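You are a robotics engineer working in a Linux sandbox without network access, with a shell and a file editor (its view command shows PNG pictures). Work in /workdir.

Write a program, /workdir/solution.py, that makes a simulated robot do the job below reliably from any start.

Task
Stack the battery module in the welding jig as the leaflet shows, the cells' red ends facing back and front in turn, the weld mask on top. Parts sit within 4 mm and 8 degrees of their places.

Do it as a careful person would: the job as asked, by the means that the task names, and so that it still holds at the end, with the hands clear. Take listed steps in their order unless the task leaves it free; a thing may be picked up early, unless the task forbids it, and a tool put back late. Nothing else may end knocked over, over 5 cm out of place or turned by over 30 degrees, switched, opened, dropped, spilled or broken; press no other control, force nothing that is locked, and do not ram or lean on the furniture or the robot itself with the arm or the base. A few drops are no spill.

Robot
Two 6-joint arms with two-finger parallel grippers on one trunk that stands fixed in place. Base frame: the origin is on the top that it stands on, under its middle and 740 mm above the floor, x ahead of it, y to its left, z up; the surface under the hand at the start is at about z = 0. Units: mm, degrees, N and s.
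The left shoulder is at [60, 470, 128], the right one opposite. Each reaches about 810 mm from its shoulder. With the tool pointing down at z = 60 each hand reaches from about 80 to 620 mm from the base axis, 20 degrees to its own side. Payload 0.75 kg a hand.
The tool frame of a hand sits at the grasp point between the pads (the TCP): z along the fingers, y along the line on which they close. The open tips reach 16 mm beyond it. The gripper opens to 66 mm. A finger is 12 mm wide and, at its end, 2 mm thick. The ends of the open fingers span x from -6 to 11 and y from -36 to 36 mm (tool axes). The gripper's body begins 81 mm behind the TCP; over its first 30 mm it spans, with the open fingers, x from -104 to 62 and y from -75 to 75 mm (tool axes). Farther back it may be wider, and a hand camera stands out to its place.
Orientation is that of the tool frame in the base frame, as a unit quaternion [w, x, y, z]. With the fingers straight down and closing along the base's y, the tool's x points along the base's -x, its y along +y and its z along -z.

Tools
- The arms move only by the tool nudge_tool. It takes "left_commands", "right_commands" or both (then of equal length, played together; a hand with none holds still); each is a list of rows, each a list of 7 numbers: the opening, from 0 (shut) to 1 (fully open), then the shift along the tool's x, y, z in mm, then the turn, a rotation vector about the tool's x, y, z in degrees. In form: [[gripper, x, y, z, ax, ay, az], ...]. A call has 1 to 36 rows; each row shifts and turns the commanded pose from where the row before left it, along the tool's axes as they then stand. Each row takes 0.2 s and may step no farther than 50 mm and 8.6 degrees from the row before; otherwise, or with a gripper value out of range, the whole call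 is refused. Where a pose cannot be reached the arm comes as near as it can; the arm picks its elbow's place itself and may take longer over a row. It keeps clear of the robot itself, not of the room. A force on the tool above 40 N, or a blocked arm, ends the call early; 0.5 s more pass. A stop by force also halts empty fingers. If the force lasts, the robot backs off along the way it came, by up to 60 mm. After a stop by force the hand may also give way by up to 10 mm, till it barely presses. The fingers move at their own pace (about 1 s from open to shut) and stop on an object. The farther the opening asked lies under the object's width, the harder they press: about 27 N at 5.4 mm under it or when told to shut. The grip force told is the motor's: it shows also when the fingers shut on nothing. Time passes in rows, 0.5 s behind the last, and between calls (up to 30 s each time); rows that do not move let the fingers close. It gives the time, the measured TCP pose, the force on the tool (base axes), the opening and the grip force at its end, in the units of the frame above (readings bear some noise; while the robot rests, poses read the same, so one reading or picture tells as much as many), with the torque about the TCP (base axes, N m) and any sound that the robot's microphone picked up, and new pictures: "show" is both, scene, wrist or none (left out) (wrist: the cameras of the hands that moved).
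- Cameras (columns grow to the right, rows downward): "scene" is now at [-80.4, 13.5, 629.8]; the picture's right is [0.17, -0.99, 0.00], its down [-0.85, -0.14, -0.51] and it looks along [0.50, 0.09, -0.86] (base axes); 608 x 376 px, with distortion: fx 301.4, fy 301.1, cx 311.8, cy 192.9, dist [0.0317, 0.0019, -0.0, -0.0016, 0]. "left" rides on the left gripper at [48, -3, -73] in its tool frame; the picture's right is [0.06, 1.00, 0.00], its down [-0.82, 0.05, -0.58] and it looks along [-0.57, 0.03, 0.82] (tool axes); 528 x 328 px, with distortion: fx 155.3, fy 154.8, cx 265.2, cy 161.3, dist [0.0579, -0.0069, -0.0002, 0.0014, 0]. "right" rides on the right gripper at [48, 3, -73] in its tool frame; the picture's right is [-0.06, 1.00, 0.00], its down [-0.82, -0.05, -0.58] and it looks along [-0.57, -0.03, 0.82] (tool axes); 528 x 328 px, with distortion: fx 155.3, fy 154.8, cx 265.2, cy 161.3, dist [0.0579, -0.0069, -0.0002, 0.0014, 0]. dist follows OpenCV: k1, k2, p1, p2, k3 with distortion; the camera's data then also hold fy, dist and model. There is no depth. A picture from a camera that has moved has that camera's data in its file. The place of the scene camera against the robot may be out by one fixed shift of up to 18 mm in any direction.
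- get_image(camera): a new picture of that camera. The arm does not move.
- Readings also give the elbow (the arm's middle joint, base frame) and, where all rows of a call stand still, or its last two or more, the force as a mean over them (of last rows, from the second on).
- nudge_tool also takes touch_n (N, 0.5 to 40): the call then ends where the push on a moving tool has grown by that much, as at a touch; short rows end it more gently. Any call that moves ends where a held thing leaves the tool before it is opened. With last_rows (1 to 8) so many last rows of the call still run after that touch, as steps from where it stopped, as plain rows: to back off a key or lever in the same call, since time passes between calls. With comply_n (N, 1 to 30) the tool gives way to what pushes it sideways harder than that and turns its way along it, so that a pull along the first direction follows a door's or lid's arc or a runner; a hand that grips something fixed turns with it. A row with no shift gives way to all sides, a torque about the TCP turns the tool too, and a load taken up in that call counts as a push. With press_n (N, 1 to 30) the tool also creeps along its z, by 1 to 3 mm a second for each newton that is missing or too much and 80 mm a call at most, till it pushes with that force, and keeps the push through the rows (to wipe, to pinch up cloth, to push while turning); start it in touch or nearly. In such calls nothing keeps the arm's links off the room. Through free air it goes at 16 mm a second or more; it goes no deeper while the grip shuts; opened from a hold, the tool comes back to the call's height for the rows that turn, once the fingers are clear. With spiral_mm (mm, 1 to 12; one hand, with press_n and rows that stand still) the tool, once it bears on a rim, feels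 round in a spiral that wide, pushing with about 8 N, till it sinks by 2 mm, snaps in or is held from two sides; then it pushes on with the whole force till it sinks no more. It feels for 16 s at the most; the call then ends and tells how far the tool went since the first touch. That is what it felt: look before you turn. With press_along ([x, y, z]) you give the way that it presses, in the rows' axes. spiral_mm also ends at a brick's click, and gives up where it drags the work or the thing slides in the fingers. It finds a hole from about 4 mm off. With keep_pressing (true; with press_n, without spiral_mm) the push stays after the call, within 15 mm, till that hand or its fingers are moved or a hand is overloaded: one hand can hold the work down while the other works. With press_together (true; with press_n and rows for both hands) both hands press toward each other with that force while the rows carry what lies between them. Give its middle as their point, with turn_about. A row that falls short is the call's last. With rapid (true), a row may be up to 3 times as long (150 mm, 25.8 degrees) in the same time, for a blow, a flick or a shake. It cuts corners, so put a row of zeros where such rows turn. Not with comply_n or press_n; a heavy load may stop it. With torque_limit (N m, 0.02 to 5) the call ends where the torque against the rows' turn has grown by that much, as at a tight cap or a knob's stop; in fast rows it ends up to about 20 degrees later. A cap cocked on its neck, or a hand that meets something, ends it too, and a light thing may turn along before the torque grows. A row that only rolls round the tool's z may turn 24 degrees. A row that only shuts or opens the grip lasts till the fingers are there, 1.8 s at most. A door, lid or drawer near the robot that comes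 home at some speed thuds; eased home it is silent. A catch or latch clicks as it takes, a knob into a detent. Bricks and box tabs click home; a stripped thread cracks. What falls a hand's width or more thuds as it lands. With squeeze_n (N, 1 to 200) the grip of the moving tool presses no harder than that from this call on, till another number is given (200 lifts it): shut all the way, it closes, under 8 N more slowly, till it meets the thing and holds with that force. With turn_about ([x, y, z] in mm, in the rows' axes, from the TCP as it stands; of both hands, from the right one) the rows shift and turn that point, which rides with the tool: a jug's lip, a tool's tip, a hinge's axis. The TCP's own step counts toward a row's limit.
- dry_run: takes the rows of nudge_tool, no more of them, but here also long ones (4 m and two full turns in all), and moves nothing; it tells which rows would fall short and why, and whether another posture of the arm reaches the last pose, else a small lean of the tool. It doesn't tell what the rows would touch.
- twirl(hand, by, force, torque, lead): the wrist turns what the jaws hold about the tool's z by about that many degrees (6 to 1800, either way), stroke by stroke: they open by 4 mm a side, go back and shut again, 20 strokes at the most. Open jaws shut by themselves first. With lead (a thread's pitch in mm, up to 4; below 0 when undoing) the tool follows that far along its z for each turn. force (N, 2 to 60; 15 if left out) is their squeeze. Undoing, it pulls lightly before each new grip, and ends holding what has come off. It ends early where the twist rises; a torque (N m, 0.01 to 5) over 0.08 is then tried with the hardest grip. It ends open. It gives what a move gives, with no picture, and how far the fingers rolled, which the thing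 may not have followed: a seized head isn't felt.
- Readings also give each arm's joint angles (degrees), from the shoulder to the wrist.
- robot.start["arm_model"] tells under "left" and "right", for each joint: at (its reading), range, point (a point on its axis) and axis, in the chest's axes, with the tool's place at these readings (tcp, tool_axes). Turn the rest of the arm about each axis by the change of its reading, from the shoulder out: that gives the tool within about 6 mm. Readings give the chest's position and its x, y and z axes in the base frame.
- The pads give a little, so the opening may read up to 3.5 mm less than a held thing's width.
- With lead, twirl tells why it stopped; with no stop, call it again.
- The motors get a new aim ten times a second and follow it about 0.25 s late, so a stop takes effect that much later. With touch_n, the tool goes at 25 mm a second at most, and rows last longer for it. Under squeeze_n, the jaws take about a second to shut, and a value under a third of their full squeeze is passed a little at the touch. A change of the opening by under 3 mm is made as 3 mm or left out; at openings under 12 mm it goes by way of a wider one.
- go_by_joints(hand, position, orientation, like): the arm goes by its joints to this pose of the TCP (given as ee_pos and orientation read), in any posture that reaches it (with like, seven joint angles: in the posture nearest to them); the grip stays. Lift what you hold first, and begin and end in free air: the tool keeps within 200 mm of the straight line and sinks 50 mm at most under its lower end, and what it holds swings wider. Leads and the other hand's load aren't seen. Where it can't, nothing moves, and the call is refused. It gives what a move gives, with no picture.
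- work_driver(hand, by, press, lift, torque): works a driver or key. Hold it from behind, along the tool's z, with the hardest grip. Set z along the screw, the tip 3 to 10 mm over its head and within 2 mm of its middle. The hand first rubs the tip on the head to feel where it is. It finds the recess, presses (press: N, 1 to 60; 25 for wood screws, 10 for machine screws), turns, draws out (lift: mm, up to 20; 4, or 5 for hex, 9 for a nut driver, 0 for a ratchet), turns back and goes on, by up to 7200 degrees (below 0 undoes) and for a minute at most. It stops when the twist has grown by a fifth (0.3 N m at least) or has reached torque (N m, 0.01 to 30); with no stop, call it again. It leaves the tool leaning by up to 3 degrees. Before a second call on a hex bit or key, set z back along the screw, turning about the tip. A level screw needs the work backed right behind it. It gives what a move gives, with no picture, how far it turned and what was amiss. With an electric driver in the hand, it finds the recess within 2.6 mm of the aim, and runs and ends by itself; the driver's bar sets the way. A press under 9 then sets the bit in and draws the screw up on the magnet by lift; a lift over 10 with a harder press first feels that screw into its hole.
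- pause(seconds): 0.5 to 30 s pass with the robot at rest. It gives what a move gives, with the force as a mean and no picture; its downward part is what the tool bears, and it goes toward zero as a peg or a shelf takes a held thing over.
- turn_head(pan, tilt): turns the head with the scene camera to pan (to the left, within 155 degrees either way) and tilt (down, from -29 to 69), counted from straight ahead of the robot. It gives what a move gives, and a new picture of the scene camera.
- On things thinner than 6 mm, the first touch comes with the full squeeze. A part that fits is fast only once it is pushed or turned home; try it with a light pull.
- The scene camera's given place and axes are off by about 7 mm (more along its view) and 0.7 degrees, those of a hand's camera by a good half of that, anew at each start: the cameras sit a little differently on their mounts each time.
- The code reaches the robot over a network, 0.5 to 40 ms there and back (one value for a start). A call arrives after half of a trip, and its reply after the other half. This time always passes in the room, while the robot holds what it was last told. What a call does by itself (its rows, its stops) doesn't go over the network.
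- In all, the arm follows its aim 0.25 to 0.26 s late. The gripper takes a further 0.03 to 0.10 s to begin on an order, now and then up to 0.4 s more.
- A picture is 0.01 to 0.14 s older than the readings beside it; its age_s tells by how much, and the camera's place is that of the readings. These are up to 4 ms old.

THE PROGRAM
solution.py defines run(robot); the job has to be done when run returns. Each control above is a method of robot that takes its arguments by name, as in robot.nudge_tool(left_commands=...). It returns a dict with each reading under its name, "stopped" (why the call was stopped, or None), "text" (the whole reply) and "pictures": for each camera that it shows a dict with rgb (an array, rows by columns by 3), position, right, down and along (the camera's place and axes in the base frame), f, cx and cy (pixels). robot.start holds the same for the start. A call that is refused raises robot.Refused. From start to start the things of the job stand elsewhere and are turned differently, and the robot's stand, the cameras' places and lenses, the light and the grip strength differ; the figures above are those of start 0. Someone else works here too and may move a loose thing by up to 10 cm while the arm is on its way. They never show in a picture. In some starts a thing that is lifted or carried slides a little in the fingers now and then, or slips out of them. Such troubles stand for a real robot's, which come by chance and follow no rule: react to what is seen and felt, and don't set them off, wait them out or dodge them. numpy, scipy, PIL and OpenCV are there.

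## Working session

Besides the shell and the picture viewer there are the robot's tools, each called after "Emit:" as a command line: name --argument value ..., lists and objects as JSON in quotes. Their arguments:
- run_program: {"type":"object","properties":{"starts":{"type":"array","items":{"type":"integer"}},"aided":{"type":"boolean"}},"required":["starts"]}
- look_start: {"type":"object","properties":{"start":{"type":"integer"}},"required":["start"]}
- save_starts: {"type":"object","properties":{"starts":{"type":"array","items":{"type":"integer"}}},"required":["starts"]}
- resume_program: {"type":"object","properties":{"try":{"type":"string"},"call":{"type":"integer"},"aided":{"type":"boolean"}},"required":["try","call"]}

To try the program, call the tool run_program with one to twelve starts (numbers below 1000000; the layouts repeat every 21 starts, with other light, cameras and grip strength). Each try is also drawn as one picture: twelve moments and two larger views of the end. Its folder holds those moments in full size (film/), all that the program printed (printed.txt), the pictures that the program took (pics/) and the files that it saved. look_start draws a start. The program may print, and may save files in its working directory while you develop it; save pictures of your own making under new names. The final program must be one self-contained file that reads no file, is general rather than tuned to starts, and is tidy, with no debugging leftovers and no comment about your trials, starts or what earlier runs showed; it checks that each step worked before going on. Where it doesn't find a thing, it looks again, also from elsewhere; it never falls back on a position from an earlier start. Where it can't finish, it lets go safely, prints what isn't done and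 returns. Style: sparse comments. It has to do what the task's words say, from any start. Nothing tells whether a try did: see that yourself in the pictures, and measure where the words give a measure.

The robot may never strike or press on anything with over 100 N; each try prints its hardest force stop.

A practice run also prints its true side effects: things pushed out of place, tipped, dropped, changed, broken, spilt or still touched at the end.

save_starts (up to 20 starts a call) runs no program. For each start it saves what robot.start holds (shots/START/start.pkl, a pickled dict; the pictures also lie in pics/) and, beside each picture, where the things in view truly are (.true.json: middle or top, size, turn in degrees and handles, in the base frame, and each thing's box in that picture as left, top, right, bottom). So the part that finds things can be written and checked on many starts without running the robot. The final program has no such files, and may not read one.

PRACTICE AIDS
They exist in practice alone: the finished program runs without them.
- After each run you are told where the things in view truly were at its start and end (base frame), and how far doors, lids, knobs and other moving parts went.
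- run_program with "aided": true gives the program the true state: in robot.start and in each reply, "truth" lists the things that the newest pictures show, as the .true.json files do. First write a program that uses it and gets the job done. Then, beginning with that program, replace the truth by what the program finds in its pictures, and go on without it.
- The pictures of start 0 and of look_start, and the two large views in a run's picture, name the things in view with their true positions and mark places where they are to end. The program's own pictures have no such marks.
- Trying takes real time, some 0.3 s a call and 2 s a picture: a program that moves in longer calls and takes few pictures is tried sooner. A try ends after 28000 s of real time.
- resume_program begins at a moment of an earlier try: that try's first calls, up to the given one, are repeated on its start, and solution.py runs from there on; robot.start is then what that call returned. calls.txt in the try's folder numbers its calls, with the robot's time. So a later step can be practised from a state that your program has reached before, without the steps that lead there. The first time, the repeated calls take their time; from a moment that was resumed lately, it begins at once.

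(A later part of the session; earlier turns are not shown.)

```bash
cd /workdir; cat src/h_rig.py; cat src/f_arm.py
```

```text
# ---------------------------------------------------------------- moving about and finding things

class Rig:
    """The robot in its surroundings."""

    def __init__(self, robot):
        self.robot = robot
        self.world = World(robot)
        self.belief, self.arms = self.world.belief, self.world.arms
        self.body, self.tested = Room(self.world), {}
        self.jig, self.todo = None, []

    def cramped(self, arm, q):
        return q[2] > 136 or self.body.clearance(arm.chain.fk(q), WIDE_HAND, floor=False) < 35

    def barred(self, arm, joints):
        """Which of these joint positions the robot would refuse as too near its own body."""
        return arm.refused(joints) if any(self.cramped(arm, q) for q in joints) else np.zeros(len(joints), bool)

    def squeeze(self, arm, tool, rise, width):
        """The cost of how near the robot's own body is on the way down to a pose of the tool."""
        key = (arm.hand, *np.round(tool[:3, 3] / 3), *np.round(tool[:3, :2].ravel() * 20), rise // 3, width)
        if key not in self.tested:
            self.clear_for(arm)
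            # A dry run reckons with the fingers as they stand.
            if not arm.held and not width - 3 < arm.width < width + 12:
                self.park(arm)
                arm.set_opening(width)
            way = min((np.r_[body - tool[:2, 3], 0] for body in (0, arm.shoulder[:2])), key=norm)
            joints = [arm.joints_for(pose(nearer * way / norm(way)) @ raised(tool, h)) for nearer in (2, 8) for h in (rise, rise / 2, 0)]
            joints = list(itertools.takewhile(lambda q: q is not None, joints))
            free = np.argmax([*arm.refused(joints), True]) if joints else 0
            self.tested[key] = 1 if free == 6 else 6 if free >= 3 else np.inf
        return self.tested[key]

    def clearance(self, arm):
        """The least gap round a hand and its load, as a function of the tool's pose."""
        room = Room(self.world)
        if not arm.held:
            balls = hand_balls(max(arm.width, arm.opening))
            return lambda T: room.clearance(T, balls)
        load = shape_balls(arm.held.shape, self.belief[arm.held])
        balls = np.concatenate([hand_balls(arm.width), load])
        return lambda T: min(room.clearance(T, balls), foot_gap(apply(T, load[:, :3])).min())

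    def drive(self, arm, T):
        goal = arm.joints_for(T)
        if goal is None:
            raise Trouble('a pose is out of reach')

        def wary(joints):
            """Between its ends, a route should still be free with the elbow folded a little more."""
            away = np.minimum(*(np.abs(joints - end).max(1) for end in (arm.q, goal)))
            return self.barred(arm, joints + np.outer(np.minimum(away / 5, 3), np.eye(6)[2]))

        way = route(arm, goal, self.clearance(arm), wary) or route(arm, goal, self.clearance(arm), lambda joints: self.barred(arm, joints))
        if not way:
            raise Trouble('there is no clear way')
        arm.travel(way)

    def park(self, arm):
        if not arm.parked:
            self.drive(arm, pose([330, arm.shoulder[1], 320], rot([0, -10, 0]) @ DOWN))
            arm.parked = True

    def clear_for(self, arm):
        for other in self.arms:
            if other is not arm:
                self.park(other)

    def go(self, arm, T):
        self.clear_for(arm)
        arm.parked = False
        self.drive(arm, T)

    def vantage(self, arm, point, heading, slant, distances, margin=35):
        """A pose in free air from which the hand's camera sees the point, or None."""
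        room, turn = Room(self.world), rot([0, 0, heading])
        for distance in distances:
            for lean in (slant - 10, slant - 20, slant):
                T = pose(point + turn @ rot([0, -slant, 0]) @ [0, 0, distance], turn @ rot([0, -lean, 0]) @ DOWN)
                T = T @ pose(-MOUNT[arm.hand][:3, 3])
                q = arm.joints_for(T)
                if q is not None and q[2] > 25 and room.clearance(T, WIDE_HAND) > margin and not self.cramped(arm, q):
                    return T

    def side_views(self, arm, point):
        """The other hand's picture along the jig of what this hand holds, if it has room for one."""
        other = next(a for a in self.arms if a is not arm)
        if other.parked:
            headings = yaw_of(self.belief[self.jig]) - np.sign(other.shoulder[1]) * np.array([82, 70])
            poses = [T for T in (self.vantage(other, point, heading, 54, (320, 350)) for heading in headings) if T is not None]
            if not poses:
                return []
            other.parked, other.opening = False, OPEN
            self.drive(other, poses[0])
        view, balls = other.look(), hand_balls(arm.width)
        for part in (balls[balls[:, 3] == 0], balls[balls[:, 3] > 0]):
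            cv2.fillConvexPoly(view.hidden, cv2.convexHull(np.round(view.pixels(apply(arm.tool(), part[:, :3]))).astype(np.int32)), 1)
        return [view] if self.world.see(view, self.jig, .3) else []

    def overview(self, pan=0.0, tilt=58.0):
        for arm in self.arms:
            with contextlib.suppress(Trouble):
                self.park(arm)
        view = self.world.head.look(pan, tilt)
        if self.jig:
            self.world.see(view, self.jig, .25)
        return view

    def close_view(self, point, distances, unlike=()):
        """A hand's picture of a point on the table, from another side than the views `unlike`, or None."""
        around = apply(pose(point), [(x, y, 3) for x in (-20, 20) for y in (-20, 20)])
        ways = []
        for arm in (a for a in self.arms if not a.held):
            way = point[:2] - arm.shoulder[:2]
            for turn in (0, 45, -45, 90, -90, 140, -140):
                for slant in (0, -15, 15, 30, 45):
                    T = self.vantage(arm, point, np.degrees(np.arctan2(way[1], way[0])) + turn, slant, distances, 25)
                    if T is not None:
                        eye = apply(T, MOUNT[arm.hand][:3, 3])
                        hidden = sum(blocked(apply(inv(B), eye), apply(inv(B), around), t.shape.boxes).sum()
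                                     for t in self.world.known() for B in [self.world.where(t)])
                        alike = sum(max(0, .8 - norm(unit(eye - point) - unit(view.T[:3, 3] - point))) for view in unlike)
                        ways.append((norm(eye - point) + 60 * hidden + 500 * alike + abs(turn) / 6 + abs(slant) / 2 + norm(way) / 20, arm, T))
                if ways and min(w[0] for w in ways) < distances[0] + 45:
                    break
        for _, arm, T in sorted(ways, key=lambda w: w[0])[:3]:
            with contextlib.suppress(Trouble):
                self.go(arm, T)
                arm.set_opening(OPEN)
                return arm.look()

    def landmark(self, kind, xs, ys, sigmas):
        """Finds a thing by its outline with the head, from any of these rough places; returns it and the picture."""
        for pan, tilt in ((0, 58), (10, 50), (-10, 66), (-10, 45)):
            view = self.overview(pan, tilt)
            guesses = [inv(view.T) @ pose([x, y, 0]) for x in xs for y in ys]
            fit = hunt(view, SHAPES[kind], guesses, spread([13, 13, 4, .5, .5, sigmas[5]]))
            note(kind, fit.score, fit.seen, untwist(view.T @ fit.T))  #dev
            if fit and fit.score > .33:
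                thing = self.world.add(kind, flat(view.T @ fit.T, 0), sigmas)
                self.world.see(view, thing, .25)
                return thing, view
        raise Trouble(f'the {kind} was not found')

    def survey(self):
        world = self.world
        for arm in self.arms:
            world.see_fingers(arm.view(self.robot.start['pictures'][arm.hand]))
        across = range(-120, 121, 60)
        self.jig, _ = self.landmark('jig', range(140, 321, 60), across, [15, 15, .3, .05, .05, 2.5])
        self.landmark('leaflet', range(380, 621, 60), across, [15, 15, 2, .3, .3, 3])
        table, view = self.landmark('table', range(560, 861, 60), across, [15, 15, 2, .2, .2, 1.5])
        x, y = self.belief[table][:2, 3]
        world.area = (x - TABLE_DEPTH + 20, x - 25, y - TABLE_HALF + 22, y + TABLE_HALF - 22)
        for kind in ('tray', 'rack', 'carrier', 'mask'):
            thing = world.add(kind)
            if thing.shape.holds:
                part, spots, z = thing.shape.holds
                for x, y in spots:
                    world.add(part, pose([x, y, z]), [1.2, 1.2, .5, .7, .7, 1.5], thing)
            score, T = sweep(view, thing.shape.marks, world.area, range(0, thing.shape.period, 4))[0]
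            note('sweep', kind, score, untwist(T))  #dev
            if score > .25:
                world.locate(thing, T, ROUGH)
                thing.lost = not world.see(view, thing, .3)
        for kind in ('link',) * 4 + LINKS:
            world.add(kind)
        for arm in self.arms:
            self.calibrate(arm)
        with contextlib.suppress(Trouble):
            self.search([t for t in world.things if t.lost and t.kind not in LINKS])
            self.search([t for t in world.things if t.lost], limit=3)

    def calibrate(self, arm):
        """Learns the errors of an arm's joints from views of the jig."""
        side, seen = np.sign(arm.shoulder[1]), 0
        for heading, slant in ((-80, 38), (-140, 28), (-60, 12), (0, 35), (60, 5)):
            point = apply(self.belief[self.jig], [0, side * 50, 50])
            T = self.vantage(arm, point, side * heading, slant, (250, 280, 310))
            with contextlib.suppress(Trouble):
                if T is not None:
                    self.go(arm, T)
                    seen += self.world.see(arm.look(), self.jig)
        note('offsets', arm.hand, seen, self.belief[arm.offset], untwist(self.belief[self.jig]))  #dev
        if not seen:
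            raise Trouble(f'the {arm.hand} hand does not see the jig')

    def views(self, near):
        """Pictures to search in: of the place `near`, from the head, then from the hands all over the table."""
        if near is not None:
            yield self.close_view(np.r_[near[:2], 0], (240, 280))
        yield self.overview()
        jig = self.belief[self.jig][:2, 3]
        behind = [self.world.where(t)[:2, 3] * (1 + 130 / norm(self.world.where(t)[:2, 3])) for t in self.world.known() if t.shape.holds]
        grid = [(self.world.area[1] - depth, y) for y in (-480, -240, 0, 240, 480) for depth in (190, 410, 630)]
        for point in [jig + [125, 70], jig + [125, -70], *behind, *grid]:
            if Room(self.world).clearance(pose([*point, 10]), np.zeros((1, 4)), floor=False) > 0:
                yield self.close_view(np.r_[point, 0], (230, 270, 320))
        for pan, tilt in ((0, 69), (15, 50), (-15, 50)):
            yield self.overview(pan, tilt)

    def search(self, things, near=None, limit=None):
        """Looks till these things are all known."""
        world, tried = self.world, []
        views = itertools.islice(self.views(near), limit)
        while any(t.lost for t in things):
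            view = next(views, False)
            if view is False:
                return
            kinds = {t.kind: t for t in things if t.lost and view}
            leads = [(score, kind, T) for kind, t in kinds.items() for score, T in world.leads(view, t, count=7 if kind == 'link' else 2)]
            note('leads', *(f'{k} {s:.2f} {T[:2, 3]}' for s, k, T in leads if s > .1))  #dev
            for score, kind, T in sorted(leads, key=lambda lead: -lead[0]):
                thing = next((t for t in things if t.lost and t.kind == kind), None)
                taken = [world.where(t)[:2, 3] for t in world.known() if t.kind in LINKS] + [p for k, p in tried if k == kind]
                if thing and score > .22 and all(norm(T[:2, 3] - p) > 25 for p in taken):
                    tried.append((kind, T[:2, 3]))
                    (self.examine if thing.shape.skin and (thing.handled or not thing.shape.marks) else self.inspect)(thing, T)

    def inspect(self, thing, T):
        """Follows up a lead to a flat thing with close views."""
        views = []
        for _ in range(1 + thing.handled):
            view = self.close_view(T[:3, 3], (150, 180, 210, 250) if thing.kind in LINKS else (220, 250, 280, 320), views)
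            leads = [lead for score, lead in self.world.leads(view, thing, square(T[:3, 3], 40), 2) if score > .15] if view else ()
            if not leads or any(self.world.confirm(view, thing, lead) for lead in leads):
                return
            views.append(view)

    def examine(self, thing, T):
        """Follows up a lead to a part that may lie in any way, with views from three sides."""
        shape, views = thing.shape, []
        for _ in range(3):
            view = self.close_view(apply(T, shape.middle), (250, 290, 330, 220) if shape.overturns else (220, 250, 280, 320), views)
            if view:
                views.append(view)
                area = square(apply(T, shape.middle), shape.foot.max() + 80)
                score, T = self.world.tumble(views, thing, area)
            if not views or score < .15:
                return
        self.world.pin_down(views, thing, [T, *(self.world.tumble(views[k:] + views[:k], thing, area)[1] for k in range(1, len(views)))])


# ---------------------------------------------------------------- arms and head

MOUNT = {'left': pose([48, -3, -72.5], rot([-28.0, -26.4, 83.63])), 'right': pose([48, 3, -73], rot([-26.85, -28.5, 90.22]))}
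SLACK = spread([.5, .5, .6, .2, .2, .15])
OPEN = 66.0
BAND = np.array([.27, .75, .2, .1, .08, .28])
SAG = np.array([0, .18, 0, 0, 0, 0])
FINGER_OUTLINE = np.array([[10, 1.5, 15.9], [10, 0, 16.6], [-.2, -.6, 15], [-22.6, 5.5, -51.5], [-22, 70, -55],
                           [20, 70, -45], [21.5, 36, -35], [19.8, 23.4, -34.4]])


class Trouble(Exception):
    """A step did not go as planned."""


class Unreached(Trouble):
    """The arm stopped short of its goal without touching anything."""


class Missing(Trouble):
    def __init__(self, thing):
        super().__init__(f'the {thing.kind} is not where it should be')
        self.thing = thing


def finger_shape(width):
    s = Shape(2.0)
    for e in (-1, 1):
        for a, b, out, step in (((10, 1.5, 15.9), (18.4, 20.1, -26.8), (1, 0, 0), 2), ((8, -.1, 16.3), (1.8, -.4, 15.3), (0, 0, 1), 1),
                                ((.6, -.4, 16.1), (-20.3, 4.9, -44.8), (-1, 0, 0), 2), ((6.2, 7.4, -55.2), (17.9, 7.65, -55.1), (0, 0, 1), 1),
                                ((12.4, 6.3, -43.9), (20.2, 7.3, -52.3), (-1, 0, 0), 1), ((8.5, 5.5, -29.9), (11.2, 5.9, -41.6), (-1, 0, 0), 1)):
            a, b = ((np.array(p) + [0, width / 2, 0]) * [1, e, 1] for p in (a, b))
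            s.line(a, b, out, DARK, trim=1, step=step)
    return s.done()


def hand_balls(width):
    """Fingers, cameras, body and wrist as balls (x, y, z, radius) in the tool's frame."""
    balls = [(x, e * (width / 2 + y), 16 - u, 0) for u in range(0, 53, 4) for e in (-1, 1)
             for x in np.linspace(-.335 * u, 10 + .195 * u, 3) for y in np.linspace(.09 * u, 2 + .43 * u, 2 + u // 20)]
    balls += [(x, e * (width / 2 + 17), z, 12) for x in (-12, 10) for z in (-48, -62, -76) for e in (-1, 1)]
    balls += [(x, y, z, r) for x, z, r in ((52, -78, 16), (-99, -132, 23)) for y in (-12, 12)]
    balls += [(x, y, z, 13) for x in np.linspace(-91, 49, 8) for y in np.linspace(-62, 62, 7) for z in (-94, -112)]
    balls += [(x, y, -135, 22) for x in (-18, 18) for y in (-85, -60, 60, 85)]
    return np.array(balls + [(0, 0, -150, 55), (0, 0, -205, 50)], float)


WIDE_HAND = hand_balls(OPEN)


class Arm:
    """An arm with its camera. Its poses are the readings, corrected by what the camera has shown."""

    def __init__(self, robot, hand, belief):
        self.robot, self.hand, self.belief = robot, hand, belief
        self.chain = Chain(robot.start['arm_model'][hand], np.array(robot.start['chest position'], float))
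        self.shoulder = self.chain.point[1]
        self.offset, self.flex, self.slack, self.mount = ((hand, k) for k in ('offset', 'flex', 'slack', 'mount'))
        belief.set(self.mount, MOUNT[hand], spread([2.5, 2.5, 4, .3, .3, .3]))
        belief.set(self.offset, np.zeros(6), spread([1, 1, 1.3, 2.2, 2, 2.2]))
        belief.set(self.flex, np.array([0, 0, 0, .3, .4, .4]), spread([0, .04, .08, .3, .3, .3]))
        belief.set(self.slack, np.zeros(6), SLACK)
        self.read(robot.start)
        self.pictured, self.opening, self.parked, self.touching = self.q, OPEN, False, False
        self.held = self.grip = None
        # A sliding joint trails its command by its band of friction, on the side it came from.
        self.band, self.side, self.command = BAND.copy(), np.zeros(6), self.q

    def read(self, reply):
        w, x, y, z = reply[self.hand + '_orientation']
        T = pose(reply[self.hand + '_ee_pos'], Rotation.from_quat([x, y, z, w]).as_matrix())
        q = np.array(reply[self.hand + '_joint angles'], float)[JOINTS]
        T[:3, :3] = rigid(T[:3, :3] + self.chain.fk(q)[:3, :3])
        fine = self.chain.solve(T, q)
        self.q = q if fine is None else fine
        self.width = reply[self.hand + '_gripper_width']

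    def error(self, q):
        return self.belief[self.offset] + self.belief[self.flex] * self.chain.torque(q)

    def tool(self, q=None):
        q = self.q if q is None else q
        return self.chain.fk(q + self.error(q)) @ twist(self.belief[self.slack])

    def joints_for(self, T, near=None):
        q = self.chain.ik(T @ inv(twist(self.belief[self.slack])), near)
        if q is not None:
            q = q - self.error(q - self.belief[self.offset])
            return q if (q > self.chain.low - 1).all() and (q < self.chain.high + 1).all() and q[2] > 13 else None

    def view(self, pic):
        view = View(pic)
        view.call = len(CALLS)  #dev
        view.source, view.q, view.width, view.mount = self, self.q, self.width, self.belief[self.mount]
        way = untwist(inv(self.chain.fk(self.pictured)) @ self.chain.fk(self.q))
        self.belief.fade(self.slack, np.exp(-norm(way[:3]) / 250 - norm(way[3:]) / 90 - .01), SLACK)
        self.pictured = self.q
        for e in (-1, 1):
            X = (FINGER_OUTLINE + [0, self.width / 2, 0]) * [1, e, 1]
            X = np.concatenate([np.linspace(a, b, 12) for a, b in zip(X, np.roll(X, -1, 0))])
            uv = view.project(apply(inv(view.mount), X))
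            cv2.fillPoly(view.hidden, [np.round(uv).astype(np.int32)], 1)
        view.hidden = cv2.dilate(view.hidden, np.ones((5, 5)))
        view.hidden[int(view.c[1] + .3 * view.f[1]):] = 1
        view.T = self.camera(view)[0]
        return view

    def sway(self, q, key):
        """How a pose that is kept in the tool's frame hangs on the estimated errors."""
        J, A = self.chain.jacobian(q + self.error(q))[1], adjoint(inv(self.belief[key]))
        return [(self.offset, A @ J), (self.flex, A @ J * self.chain.torque(q)), (self.slack, A), (key, np.eye(6))]

    def camera(self, view):
        return self.tool(view.q) @ self.belief[self.mount], self.sway(view.q, self.mount)

    def rows(self, commands):
        poses = [self.chain.fk(q) for q in (self.command, *commands)]
        return [[self.opening / OPEN, *map(float, untwist(inv(a) @ b))] for a, b in zip(poses, poses[1:])]

    def refused(self, joints):
        """Which of these joint positions the robot would stop short of."""
        rows = self.rows([*np.linspace(self.command, joints[0], 5)[1:], *joints])
        try:
            short = re.search(r'fall short: row ([\d, ]+)', self.robot.dry_run(**{self.hand + '_commands': rows})['text'])
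        except self.robot.Refused:
            short = None
        return np.isin(np.arange(len(joints)) + 5, [int(n) for n in re.findall(r'\d+', short[1])] if short else [])

    def send(self, commands, **options):
        parts = [int(max(norm(row[1:4]) / 45, norm(row[4:]) / 7.8)) + 2 for row in self.rows(commands)]
        commands = [q for a, b, n in zip((self.command, *commands), commands, parts) for q in np.linspace(a, b, n)[1:]]
        rows = self.rows(commands)
        for i in range(0, len(rows), 36):
            try:
                reply = self.robot.nudge_tool(**{self.hand + '_commands': rows[i:i + 36]}, **options)
            except self.robot.Refused as refusal:
                raise Trouble(f'a move was refused: {refusal}')
            self.read(reply)
            self.command = commands[min(i + 36, len(rows)) - 1]
            note_arm(self)  #dev
            why = reply['stopped'] or next((key for key in reply if 'out of reach' in key), None)
            if why:
                self.command, self.side, self.touching = self.q, np.zeros(6), False
                raise (Trouble if reply['stopped'] else Unreached)(f'the {self.hand} arm stopped: {why}')
        return reply

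    def look(self):
        return self.view(self.send([self.command], show='wrist')['pictures'][self.hand])

    def set_opening(self, opening):
        self.opening = opening
        self.send([self.command] * 2)

    def aim(self):
        return self.command - self.side * self.band

    def follow(self, path):
        """Moves through joint positions, a row for each, leading each joint by its friction."""
        commands, last = [], self.aim()
        for q in path:
            moved = np.abs(q - last) > .04
            self.side, last = np.where(moved, np.sign(q - last), self.side), np.where(moved, q, last)
            commands.append(q + self.side * self.band)
        self.send(commands)

    def rebase(self):
        """In free air, what lies between command and arm is sag; moves then count from where the arm is."""
        if not self.touching:
            self.command = self.q + self.side * self.band

    def travel(self, nodes, speed=30.0):
        """Moves through the nodes at up to `speed` mm a row, starting and ending gently."""
        self.rebase()
        fine = [self.aim()]
        for q in nodes:
            fine += list(np.linspace(fine[-1], q, int(np.abs(q - fine[-1]).max() / 2) + 2)[1:])
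        fine, poses = np.array(fine), [self.chain.fk(q) for q in fine]
        steps = np.array([untwist(inv(a) @ b) for a, b in zip(poses, poses[1:])])
        rows = np.r_[0, np.cumsum(np.maximum(norm(steps[:, :3], 1) / speed, norm(steps[:, 3:], 1) / (.2 * speed)) + 1e-9)]
        pace = np.ones(1)
        while pace.sum() < rows[-1]:
            k = np.arange(len(pace) + 1)
            pace = np.minimum(1, np.minimum(.3 + .35 * k, .15 + .3 * k[::-1]))
        at = np.cumsum(pace) / pace.sum() * rows[-1]
        path = np.array([np.interp(at, rows, column) for column in fine.T]).T
        self.follow([q - SAG * (self.chain.torque(q) - self.chain.torque(fine[0])) for q in path])

    def line(self, start, goal):
        """Joint positions along the straight line between two poses."""
        shift, turn = goal[:3, 3] - start[:3, 3], rotvec(goal[:3, :3] @ start[:3, :3].T)
        nodes = [self.q]
        for s in np.linspace(0, 1, int(norm(shift) / 8 + norm(turn) / 4) + 2)[1:]:
            nodes.append(self.joints_for(pose(start[:3, 3] + s * shift, rot(s * turn) @ start[:3, :3]), nodes[-1]))
            if nodes[-1] is None:
                raise Unreached('a pose is out of reach')
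        return nodes[1:]

    def move(self, goal, speed=14.0):
        self.travel(self.line(self.tool(self.aim() if self.touching else self.q), goal), speed)

    def rise(self, height):
        """Goes straight up, or as far as the arm reaches; returns how far."""
        here = self.tool()
        up = UP if self.held else way_out(here)
        for h in np.arange(height, 1, -3):
            if self.joints_for(raised(here, h, up), self.q) is not None:
                with contextlib.suppress(Unreached):
                    self.move(raised(here, h, up), 8)
                break
        return self.tool()[2, 3] - here[2, 3]

    def miss(self, goal, point):
        here = self.tool()
        return np.r_[apply(goal, point) - apply(here, point), rotvec(goal[:3, :3] @ here[:3, :3].T)]

    def effect(self, point):
        """How the joints shift a point of the tool and turn it, in the base's axes."""
        T, J = self.chain.jacobian(self.q + self.error(self.q))
        return np.kron(np.eye(2), T[:3, :3]) @ adjoint(pose(-np.asarray(point))) @ J

    def settle(self, goal, point=TIPS, across=.6, height=1.2, turn=.7, tries=8):
        """Brings a point of the tool to its place in the goal pose, always coming down on it with the shoulder."""
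        limit = np.array([across, across, height, turn, turn, turn])
        self.rebase()
        for attempt in range(tries):
            miss, J = self.miss(goal, point) / limit, self.effect(point) / limit[:, None]
            note('    try', attempt, miss * limit)  #dev
            if np.abs(miss).max() < 1:
                return True
            best = np.inf
            for used in ([1, 2, 4], [0, 1, 2, 4], [1, 2, 4, 5], [0, 1, 2, 4, 5], [0, 1, 2, 3, 4, 5], [0], [5], [0, 5], [0, 3, 5]):
                dq = np.zeros(6)
                dq[used] = np.linalg.lstsq(J[:, used], miss, rcond=None)[0]
                cost = (np.maximum(np.abs(miss - J @ dq) - .5, 0) ** 2).sum() + .03 * len(used) + .1 * (3 in used)
                if cost < best:
                    best, step = cost, dq * (.7 if attempt else 1)
            before, side, aim = self.q, self.side, self.aim() + step
            hop = np.array([0, .55, 0, 0, 0, 0]) if step[1] and step[1] < .4 else 0
            self.follow([aim - hop] * 2 + [aim - hop / 2, aim] if np.any(hop) else np.linspace(self.aim(), aim, 3)[1:])
            self.band += .15 * (step - self.q + before) * self.side * (self.side * side < 0) * [1, 1, 0, 0, 0, 1]
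            self.band = np.clip(self.band, .5 * BAND, 1.5 * BAND)
        return np.abs(self.miss(goal, point) / limit).max() < 1

    def plunge(self, depth, point):
        """A short, quick move straight down, with no joint turning back."""
        J = self.effect(point)
        step = np.linalg.solve(J, [0, 0, -depth, 0, 0, 0])
        least = .035 * depth
        if step[1] < least:
            step[:] = 0
            step[1] = least
            step[[2, 4]] = np.linalg.lstsq(J[:3, [2, 4]], [0, 0, -depth] - least * J[:3, 1], rcond=None)[0]
        self.touching = True
        self.follow([self.aim() + step])

    def relax(self):
        """Takes the command back to where the arm is, so that it presses on nothing."""
        self.side, self.touching = np.zeros(6), False
        self.send(np.linspace(self.command, self.q, 4)[1:])


class Head:
    def __init__(self, robot, belief):
        self.robot, self.belief = robot, belief

    def look(self, pan=0.0, tilt=58.0):
        view = View(self.robot.turn_head(pan=pan, tilt=tilt)['pictures']['scene'])
        self.belief.set(self, view.T, spread([10, 10, 12, .6, .6, .6]))
        view.source = self
        view.call = len(CALLS)  #dev
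        return view

    def camera(self, view):
        return self.belief[self], [(self, np.eye(6))]
```

```bash
cd /workdir; cat src/b_shape.py; cat src/d_models.py
```

```text
# ---------------------------------------------------------------- shapes

ANY, BRIGHT, DARK, WARM, RED = range(5)
CHANNEL = np.array([[0, 0, 0], [.4, .4, .2], [-.4, -.4, -.2], [.7, .4, -1.1], [1.2, -1.2, 0]], np.float32)


class Shape:
    """A rigid model: edge samples and coloured marks to look for, and solid boxes that hide and block."""

    def __init__(self, step=3.0):
        self.step = step
        self.rows, self.solids, self.marks, self.skin = [], [], [], []
        self.under, self.overturns = np.inf, False

    def count(self, n):
        return int(n) + 2

    def line(self, a, b, out=(0, 0, 0), kind=ANY, trim=1.5, step=None, weight=1.0, bevel=0.0):
        a, b = np.array(a, float), np.array(b, float)
        length = norm(b - a)
        t = (b - a) / length
        trim = min(trim, length / 3)
        for s in np.linspace(trim, length - trim, self.count((length - 2 * trim) / (step or self.step))):
            self.rows.append([*(a + s * t), *t, *out, kind, weight, bevel])

    def ring(self, x, y, z, r, kind=ANY, hole=False, n=14, weight=1.0):
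        side = -1 if hole else 1
        for a in (np.arange(n) + .5) * 2 * np.pi / n:
            c, s = np.cos(a), np.sin(a)
            self.rows.append([x + r * c, y + r * s, z, -s, c, 0, side * c, side * s, 0, kind, weight, 0])

    def rect(self, x0, x1, y0, y1, z, kind=ANY, up=0, **kw):
        for x, o in ((x0, -1), (x1, 1)):
            self.line((x, y0, z), (x, y1, z), (o, 0, up), kind, **kw)
        for y, o in ((y0, -1), (y1, 1)):
            self.line((x0, y, z), (x1, y, z), (0, o, up), kind, **kw)

    def rod(self, x, y, z0, z1, r, kind=ANY):
        for z in np.linspace(z0, z1, self.count((z1 - z0) / self.step)):
            for side in (-r, r):
                self.rows.append([x, y, z, 0, 0, 1, 0, 0, 0, kind, 1, side])

    def underside(self):
        """The edges that follow show only from below, on a part that may come to lie upside down."""
        self.under, self.overturns = len(self.rows), True

    def solid(self, x0, x1, y0, y1, z0, z1):
        self.solids.append([[min(x0, x1), min(y0, y1), z0], [max(x0, x1), max(y0, y1), z1]])

    def block(self, x0, x1, y0, y1, z0, z1, kind=ANY, foot=False, **kw):
        (x0, x1), (y0, y1) = sorted((x0, x1)), sorted((y0, y1))
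        self.solid(x0, x1, y0, y1, z0, z1)
        self.rect(x0, x1, y0, y1, z1, kind, 1, **kw)
        if foot:
            self.rect(x0, x1, y0, y1, z0, kind, -1, **kw)
        if z1 - z0 > 8:
            for x, ox in ((x0, -1), (x1, 1)):
                for y, oy in ((y0, -1), (y1, 1)):
                    self.line((x, y, z0), (x, y, z1), (ox, oy, 0), kind, **kw)

    def mark(self, xs, ys, z, tint, weight):
        """Points that show this tint (or, with a weight below 0, do not)."""
        self.marks += [(x, y, z, tint, weight / (len(xs) * len(ys))) for x in xs for y in ys]

    def paint(self, colour):
        """Covers the first box with patches, seen from its middle; `colour` gives the tint of a place and whether it shows."""
        low, high = np.array(self.solids[0])
        size, self.middle = high - low, (low + high) / 2
        for axis, side in itertools.product(range(3), (-1, 1)):
            normal, counts = side * np.eye(3)[axis], np.where(np.arange(3) == axis, 1, np.ceil(size / 14)).astype(int)
            for cell in np.ndindex(*counts):
                point = ((np.array(cell) + .5) / counts - .5 + normal / 2) * size
                self.skin.append((point, normal * np.prod(size / counts) / size[axis], *colour(*point + self.middle)))

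    def resting(self, turn):
        """The pose in which the shape, turned so, lies on the table with its middle over the origin."""
        X = self.corners.reshape(-1, 3) @ rot(turn).T
        return pose(-np.r_[(X.min(0) + X.max(0))[:2] / 2, X[:, 2].min()], rot(turn))

    def toppled(self, T):
        """The pose in which the shape comes to lie if it tips over from pose T."""
        up = max((T[:3, :3] @ up for up in self.ups), key=lambda up: up[2])
        rest = self.resting(rotvec(rot(np.cross(up, UP) / np.sinc(np.arccos(min(up[2], 1)) / np.pi) / RAD) @ T[:3, :3]))
        return pose(apply(T, self.corners.mean((0, 1))) * [1, 1, 0]) @ rest

    def done(self, period=360, grips=(), holds=None, hollow=False, need=.42, lies=(), ups=(*np.eye(3), *-np.eye(3)), repeats=()):
        r = np.array(self.rows, float).reshape(-1, 12)
        self.point, self.along, self.out = r[:, :3], r[:, 3:6], r[:, 6:9]
        self.kind, self.weight, self.radius = r[:, 9].astype(int), r[:, 10], r[:, 11]
        self.boxes = np.array(self.solids, float).reshape(-1, 2, 3)
        self.corners = np.stack([self.boxes[:, list(c), [0, 1, 2]] for c in np.ndindex(2, 2, 2)], 1)
        x, y, self.top = self.boxes[:, 1].max(0, initial=0)
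        self.foot = np.array([(a, b, 0) for a in (-x, x) for b in (-y, y)])
        self.rests = [np.eye(4), *map(self.resting, lies)]
        self.ups, self.repeats = ups, repeats
        self.period, self.grips, self.holds, self.hollow, self.need = period, grips, holds, hollow, need
        return self


def blocked(eye, X, boxes, grow=-0.25):
    """Which of the sight lines from eye to X pass through one of the boxes."""
    if not len(boxes) or not len(X):
        return np.zeros(len(X), bool)
    d = X - eye
    k = (1 / np.where(np.abs(d) < 1e-6, 1e-6, d))[:, None]
    a, b = (boxes[:, 0] - grow - eye) * k, (boxes[:, 1] + grow - eye) * k
    near, far = np.minimum(a, b).max(2), np.maximum(a, b).min(2)
    return ((near < far) & (far > 0) & (near < 1)).any(1)


# ---------------------------------------------------------------- the things of the job
# Each is modelled as it lies in the jig: x to the back, y to the left, z up from its underside.

PITCH, PIN_Y, STUD_X = 32.3, 113.05, 18.0
FLOOR, WALL_TOP, POST_TOP, PIN_TOP = 12.0, 70.6, 120.0, 160.0
TABLE_HALF, TABLE_DEPTH = 605.0, 825.0
BAYS = PITCH * np.arange(2.5, -3, -1)
SLOTS = PITCH * np.arange(2, -3, -1)
PINS, STUDS = [(0, -PIN_Y), (0, PIN_Y)], list(itertools.product((-STUD_X, STUD_X), BAYS))
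TRAY_SPOTS = [(x, y) for x in (-52, 52) for y in (-62, 0, 62)]
RACK_SPOTS = [(0, y) for y in (-72, -36, 0, 36, 72)]
DOWN = np.diag([-1.0, 1, -1])
TIPS = np.array([5, 0, 16.0])
PADS = pose(TIPS - [0, 0, 4])


class Grip:
    """A way to hold a shape: the tool's pose T in its frame, and the fingers' openings.

    A skew grip, for tight spots, comes in rolled and turned, at the pose `approach`, and lets the closing fingers turn the part.
    A rescue grip is for a part that has fallen over. In an edgewise one the hand's camera sees little of the part."""

    def __init__(self, T, cost, thick, gap, release, roll=0, yaw=0, rescue=False, edgewise=False):
        tips = pose(apply(T, TIPS))
        self.T, self.approach = T, tips @ pose(R=rot([0, 0, yaw]) @ T[:3, :3] @ rot([roll, 0, 0])) @ pose(-TIPS)
        self.rescue, self.edgewise, self.gap, self.release = rescue, edgewise, gap, release
        self.skew, self.lean = 0 if edgewise else np.hypot(roll, yaw), tilt_of(T @ pose(R=DOWN))
        self.cost, self.rise = cost + abs(roll) / 3 + abs(yaw) / 6, 12 if self.skew else 30
        self.least, self.most = max(thick - 4.5, .6), gap - 3 if edgewise else thick + 2 + self.skew / 4

    def way_in(self, T):
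        """For a part at pose T: the tool's pose, and the direction it comes from in the base and in the part's frame."""
        if not self.rescue:
            return flat(T) @ self.approach, UP, UP
        tool = T @ self.approach
        up = way_out(tool, 0)
        return tool, up, up @ T[:3, :3]


def grips(closing, tips, leans, spots=(0,), cost=0, **details):
    return [Grip(pose([0, spot, tips + 5 * abs(np.sin(lean * RAD))], rot([0, 0, closing + flip]) @ rot([0, -lean, 0]) @ DOWN) @ pose(-TIPS),
                 cost + abs(lean) / 8 + abs(spot) / 20, **details) for lean in leans for flip in (0, 180) for spot in spots]


def rescue_grips(closing, spots, beyond, cost=0, **details):
    """Grips from all round a closing axis (0 for x, 1 for y, 2 for z), with the fingertips so far beyond a spot."""
    y = np.eye(3)[closing]
    z = np.roll(y, 1)
    ways = []
    for angle, flip, spot, reach in itertools.product(range(0, 360, 15), (0, 180), spots, beyond):
        T = pose(spot, rot(angle * y) @ np.c_[np.cross(y, z), y, z] @ rot([0, 0, flip])) @ pose(reach * UP - TIPS)
        lean = tilt_of(T @ pose(R=DOWN))
        ways.append(Grip(T, cost + min(lean / 30, 3) ** 2 - (reach - max(beyond)) / 3, rescue=True, **details))
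    return ways


def turning_grips(spots, thick, gap):
    """Rescue grips for a flat part that lies upside down: on a long edge to turn it over, or across it to move it."""
    rolls = [0, *(e * roll for roll in (15, 30, 38, 45) for e in (-1, 1))]
    ways = [Grip(pose(spot, rot([0, -90 * np.sign(spot[0]), 0]) @ rot([0, 0, flip])) @ pose(reach * UP - TIPS),
                 10 - reach / 1.5, thick, gap, 16, roll, rescue=True, edgewise=True)
            for spot, reach, roll, flip in itertools.product(spots, (15, 12, 10), rolls, (90, 270))]
    x, _, z = spots[0]
    return ways + [grip for grip in rescue_grips(0, [(0, 0, z)], [6], 12, thick=2 * x, gap=66, release=66) if grip.lean > 145]


def link_grips():
    along, across = dict(thick=10, gap=24, release=16), dict(thick=14.8, gap=26, release=20, cost=4)
    ways = grips(0, 5, range(-30, 31, 10), **along) + grips(90, 7, range(-30, 31, 10), **across)
    for roll, yaw in itertools.product(range(-21, 22, 7), range(-30, 31, 10)):
        if roll or yaw:
            skew = dict(leans=range(-35, 56, 5), roll=roll, yaw=yaw)
            ways += grips(0, 5 + abs(roll) / 6, **along, **skew) + grips(90, 7 + abs(roll) / 22, **across, **skew)
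    ways += rescue_grips(1, [(0, 0, 9), (0, 0, 11)], (0, 2), **along) + rescue_grips(0, [(0, 0, 7.5)], (0, 2), **across)
    ways += rescue_grips(2, [(0, 0, 7.5)], (0, 2), **across) + rescue_grips(1, [(0, 0, 1)], (1, 4, 7), 2, thick=48, gap=60, release=56)
    return sorted(ways, key=lambda grip: grip.cost)


LINK_GRIPS = link_grips()


def jig_shape():
    s = Shape()
    inner, slot, groove, post = 28.9, 2.25, 33.8, 96.3
    s.block(-54.4, 54.4, -150, 150, 0, FLOOR, step=5, bevel=.8)
    for e in (-1, 1):
        s.block(-40, 40, e * post, e * 125.5, FLOOR, POST_TOP, step=4, bevel=.8)
        s.rod(0, e * PIN_Y, POST_TOP + 3, PIN_TOP - 7, 3.95, DARK)
        s.solid(-2.8, 2.8, e * PIN_Y - 2.8, e * PIN_Y + 2.8, POST_TOP, PIN_TOP)
        s.line((e * 40, -post, WALL_TOP), (e * 40, post, WALL_TOP), (e, 0, 1), step=4)
        s.solid(e * groove, e * 40, -post, post, FLOOR, WALL_TOP)
        s.line((-inner, e * post, FLOOR), (inner, e * post, FLOOR), (0, e, 0), BRIGHT, step=4)
        for y0, y1 in zip([*(SLOTS + slot), -post], [post, *(SLOTS - slot)]):
            s.solid(e * inner, e * 40, y0, y1, FLOOR, WALL_TOP)
            s.line((e * inner, y0, WALL_TOP), (e * inner, y1, WALL_TOP), (-e, 0, 1))
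        for y in SLOTS:
            for o in (-1, 1):
                a = (e * inner, y + o * slot, WALL_TOP)
                s.line(a, (e * groove, *a[1:]), (0, -o, 0), BRIGHT, trim=1.2)
                s.line(a, (*a[:2], FLOOR + 8), (0, -o, 0), BRIGHT, step=5)
            s.line((e * groove, y - slot, WALL_TOP), (e * groove, y + slot, WALL_TOP), (-e, 0, 0), BRIGHT)
    return s.done()


def plate_shape():
    s = Shape(2.5)
    s.solid(-33, 33, -1.5, 1.5, 0, 102)
    for e in (-1, 1):
        for o in (-1, 1):
            s.line((e * 33, o * 1.5, 0), (e * 33, o * 1.5, 102), (e, o, 0), bevel=.5)
            s.line((-33, o * 1.5, 51 + 51 * e), (33, o * 1.5, 51 + 51 * e), (0, o, e), bevel=.5)
            s.line((e * 33, -.3, 51 + 51 * o), (e * 33, .3, 51 + 51 * o), (e, 0, o), WARM if o < 0 else ANY, weight=6)
    s.paint(lambda x, y, z: ('yellow', True))
    openings = dict(leans=(0, 10, 20, -10), thick=3, gap=20, release=13)
    ways = grips(0, 69, **openings) + grips(0, 80, cost=3, **openings)
    ways += rescue_grips(1, [(0, 0, 96)], (6, 14, 24), thick=3, gap=14, release=13)
    return s.done(period=180, need=.36, grips=ways)


def cell_shape():
    s = Shape()
    s.block(-28, 28, -13.8, 13.8, 0, 108.6, foot=True, bevel=2, trim=3)
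    s.rect(10, 26.1, -11.75, 11.75, 108.8, RED)
    for x in (-STUD_X, STUD_X):
        s.ring(x, 0, 113.2, 6.6, BRIGHT, n=18)
        s.solid(x - 2.2, x + 2.2, -2.2, 2.2, 108, 120)
    s.ring(0, 0, 109, 4.1, BRIGHT, n=10)
    s.paint(lambda x, y, z: ('blue', True) if z < 80 or abs(y) > 13 else ('red', True) if x > 10 else ('blue', False))
    openings = dict(leans=(0, 10, 18), spots=(-1.5, 1.5), thick=56, gap=66, release=66)
    ways = [g for tips, cost in ((77, 0), (83, 2), (90, 4)) for g in grips(90, tips, cost=cost, **openings)]
    wide, narrow = dict(thick=56, gap=66, release=66), dict(thick=27.6, gap=42, release=38)
    for z, cost in ((65, 0), (85, 0), (45, 0), (25, 4), (98, 4)):
        ways += rescue_grips(0, [(0, 0, z)], (3, 9), cost, **wide) + rescue_grips(1, [(0, 0, z)], (-12, 3, 12), cost, **narrow)
    return s.done(grips=ways, lies=[(90, 0, 0), (0, 90, 0)])


def carrier_shape():
    s = Shape()
    s.solid(-30, 30, -124.6, 124.6, 0, 3)
    s.rect(-30, 30, -124.6, 124.6, 3, WARM, step=5)
    s.block(-5.1, 5.1, -102, 102, 3, 12.8, step=6)
    for e in (-1, 1):
        s.ring(0, e * PIN_Y, 3, 4.2, WARM, True, 10)
        s.ring(-STUD_X, e * PIN_Y, 4, 6.7, WARM, True, 12)
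        s.block(8.5, 28.1, e * 103.7, e * 122.5, 3, 7.6, DARK if e > 0 else RED)
        s.mark((14, 22), (e * 109, e * 117), 7, 'dark' if e > 0 else 'red', .15)
        for y in BAYS:
            s.ring(e * STUD_X, y, 3, 8.25, WARM, True)
    for k, y in enumerate(SLOTS):
        e = 1 if k % 2 else -1
        s.block(e * 5.1, e * 29.3, y - 1.1, y + 1.1, 3, 9.2)
    s.underside()
    s.rect(-30, 30, -124.6, 124.6, 0, WARM, -1, step=5)
    for x, y in PINS + STUDS:
        s.ring(x, y, 0, 8.25 if x else 4.2, WARM, True)
    s.mark((-22, 0, 22), (-97, *SLOTS, 97), 4, 'orange', .7)
    s.mark((-39, 39), np.linspace(-110, 110, 6), 3, 'orange', -.5)
    s.mark((-15, 15), (-134, 134), 3, 'orange', -.3)
    s.paint(lambda x, y, z: ('orange', True))
    openings = dict(thick=10.2, gap=24, release=16.5)
    ways = grips(90, 5.5, (0, 10, 20, 28, -10, -20), (-14, 14), **openings)
    ways += rescue_grips(0, [(0, y, 7.5) for y in (-14, 14)], [0], **openings)
    ways += turning_grips([(30, 0, 1.5), (-30, PITCH, 1.5), (-30, -PITCH, 1.5)], 3, 20)
    return s.done(grips=ways, lies=[(0, 39, 0), (0, -39, 0), (0, 180, 0)], ups=[UP, -UP], repeats=SLOTS)


def mask_shape():
    s = Shape()
    s.solid(-29.2, 29.2, -124.6, 124.6, 16.4, 20.4)
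    s.rect(-29.2, 29.2, -124.6, 124.6, 20.4, WARM, step=5)
    s.block(-6.7, 6.7, -29.5, 29.5, 20.4, 43.5, DARK, bevel=2)
    for x, y in PINS:
        s.ring(x, y, 20.4, 3.9, WARM, True, 10)
    for x, y in STUDS:
        s.ring(x, y, 20.4, 4.05, WARM, True, 10)
        s.solid(x - 5, x + 5, y - 5, y + 5, 0, 16.4)
    s.underside()
    s.rect(-29.2, 29.2, -124.6, 124.6, 16.4, WARM, -1, step=5)
    for x, y in PINS:
        s.ring(x, y, 16.4, 3.9, WARM, True, 10)
    for x, y in STUDS:
        s.ring(x, y, 0, 3.8, WARM, True, 10, .4)
    s.mark((-22, 0, 22), (-117, -97, -65, 65, 97, 117), 20.4, 'yellow', .8)
    s.mark([0], (-20, 0, 20), 40, 'dark', .2)
    s.mark((-39, 39), np.linspace(-110, 110, 6), 20.4, 'yellow', -.5)
    s.mark((-15, 15), (-134, 134), 20.4, 'yellow', -.3)
    s.paint(lambda x, y, z: ('yellow', abs(x) > 7 or abs(y) > 30 or z < 20))
    openings = dict(thick=13.4, gap=36, release=26)
    ways = grips(90, 26, (0, 10, 20, 28, -10, -20), (0, -12, 12), **openings)
    ways += rescue_grips(0, [(0, 0, 30)], [2], **openings) + turning_grips([(29.2, 0, 18.4), (-29.2, 0, 18.4)], 4, 28)
    ups = [rot([0, angle, 0]) @ UP for angle in (0, 134, 180, 226)]
    return s.done(period=180, need=.38, grips=ways, lies=[(0, 39, 0), (0, 180, 0)], ups=ups, repeats=SLOTS)


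def link_shape(knob=None):
    s = Shape(1.5)
    s.solid(-7.4, 7.4, -24, 24, 0, 2)
    s.rect(-7.4, 7.4, -24, 24, 1.8, trim=1)
    s.rect(-6.8, 6.8, -23.4, 23.4, 0, trim=1)
    s.block(-7.4, 7.4, -5, 5, 2, 15, {'dark': DARK, 'red': RED, None: ANY}[knob], trim=1, bevel=.5)
    for e in (-1, 1):
        s.ring(0, e * PITCH / 2, 1.8, 4.25, hole=True)
        s.ring(0, e * PITCH / 2, .2, 4.25, hole=True)
    if knob:
        s.mark((-5, 5), (-21, -11, 11, 21), 2, 'orange', .7)
        s.mark((-3, 3), [0], 12, knob, .5)
        s.mark((-22, 22), (-16, 16), 2, 'orange', -.8)
        s.mark([0], (-36, 36), 2, 'orange', -.4)
    else:
        s.mark((-4, 4), (-19, -10, 10, 19), 2, 'busy', .7)
        s.mark((-4, 4), [0], 10, 'busy', .3)
        s.mark((-26, 26), (-20, 0, 20), 2, 'busy', -.5)
        s.mark((-6, 6), (-50, -38, 38, 50), 2, 'busy', -.7)
        s.mark([0], (-10, 0, 10), 4, 'orange', -1)
    return s.done(period=180, need=.3, grips=LINK_GRIPS, lies=[(0, 90, 0), (0, 180, 0), (145.6, 0, 0)])


def tray_shape():
    s = Shape(5)
    s.block(-92, 92, -92, 92, 0, 20, DARK, foot=True, bevel=1)
    s.mark((-85, 0, 85), (-85, 85), 18, 'dark', .3)
    s.mark((-102, 102), (-70, 0, 70), 10, 'dark', -.2)
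    s.mark((-70, 0, 70), (-102, 102), 10, 'dark', -.2)
    for x, y in TRAY_SPOTS:
        s.mark((x - 18, x + 18), [y], 45, 'blue', .08)
        s.mark((x + 13, x + 23), (y - 9, y + 9), 113, 'red', .1)
    return s.done(holds=('cell', TRAY_SPOTS, 5))


def rack_shape():
    s = Shape(4)
    s.block(-40, 40, -92, 92, 0, 30, DARK, foot=True, bevel=.5)
    s.mark((-36, 36), (-86, -54, -18, 18, 54, 86), 12, 'dark', .3)
    s.mark((-50, 50), (-70, 0, 70), 5, 'dark', -.2)
    s.mark((-25, 25), (-102, 102), 5, 'dark', -.2)
    for x, y in RACK_SPOTS:
        s.mark((-28, 0, 28), [y], 103, 'yellow', .1)
        s.mark((-28, 28), [y], 40, 'yellow', .06)
        s.mark((-42, 42), [y], 112, 'yellow', -.05)
    return s.done(period=180, holds=('plate', RACK_SPOTS, 6))


def leaflet_shape():
    s = Shape(10)
    s.line((0, -211.5, 5), (0, 211.5, 5), (-1, 0, 0), BRIGHT)
    s.line((151.5, -211.5, 266), (151.5, 211.5, 266), (0, 0, 1), BRIGHT)
    for e in (-1, 1):
        s.line((0, e * 211.5, 5), (151.5, e * 211.5, 266), (0, e, 0), BRIGHT)
    for z in range(0, 280, 20):
        s.solid(.577 * z - 4, 220, -220, 220, z, z + 20)
    return s.done(hollow=True)


def table_shape():
    """The table from the middle of its back edge, with the wall behind it and limits to both sides."""
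    s = Shape(12)
    s.solid(-15, 200, -900, 900, 0, 900)
    for e in (-1, 1):
        s.line((0, e * 260, 0), (0, e * 590, 0), (1, 0, 0), BRIGHT)
        s.line((0, e * TABLE_HALF, 0), (-380, e * TABLE_HALF, 0), (0, e, 0), BRIGHT)
        s.solid(-900, 0, e * (TABLE_HALF + 130), e * 900, 0, 900)
    return s.done(hollow=True)


def stand_shape():
    s = Shape()
    drums = [(0, 0, 49, 38), (0, 0, 32, 100)] + [(60, y, r, z) for y in (-470, 470) for r, z in ((110, 12), (66, 80), (50, 160))]
    for x, y, r, z in drums:
        for a, b in ((r, .42 * r), (.42 * r, r), (.76 * r, .76 * r)):
            s.solid(x - a, x + a, y - b, y + b, 0, z)
    for z in range(100, 500, 80):
        s.solid(-.2 * z - 10, 36 - .2 * z, -18, 18, z, z + 80)
    for y in (-470, 470):
        s.solid(-150, 60, y - 55, y + 55, 0, 80)
    return s.done()


def foot_gap(X):
    """How far points are sideways from the foot of the nearer arm. It overhangs the table, so flat parts may lie under it."""
    return np.hypot(X[:, 0] - 60, np.abs(X[:, 1]) - 470) - 118


SHAPES = {'jig': jig_shape(), 'plate': plate_shape(), 'cell': cell_shape(), 'carrier': carrier_shape(), 'mask': mask_shape(),
          'link': link_shape(), 'black link': link_shape('dark'), 'red link': link_shape('red'),
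          'tray': tray_shape(), 'rack': rack_shape(), 'leaflet': leaflet_shape(), 'table': table_shape(), 'stand': stand_shape()}
```

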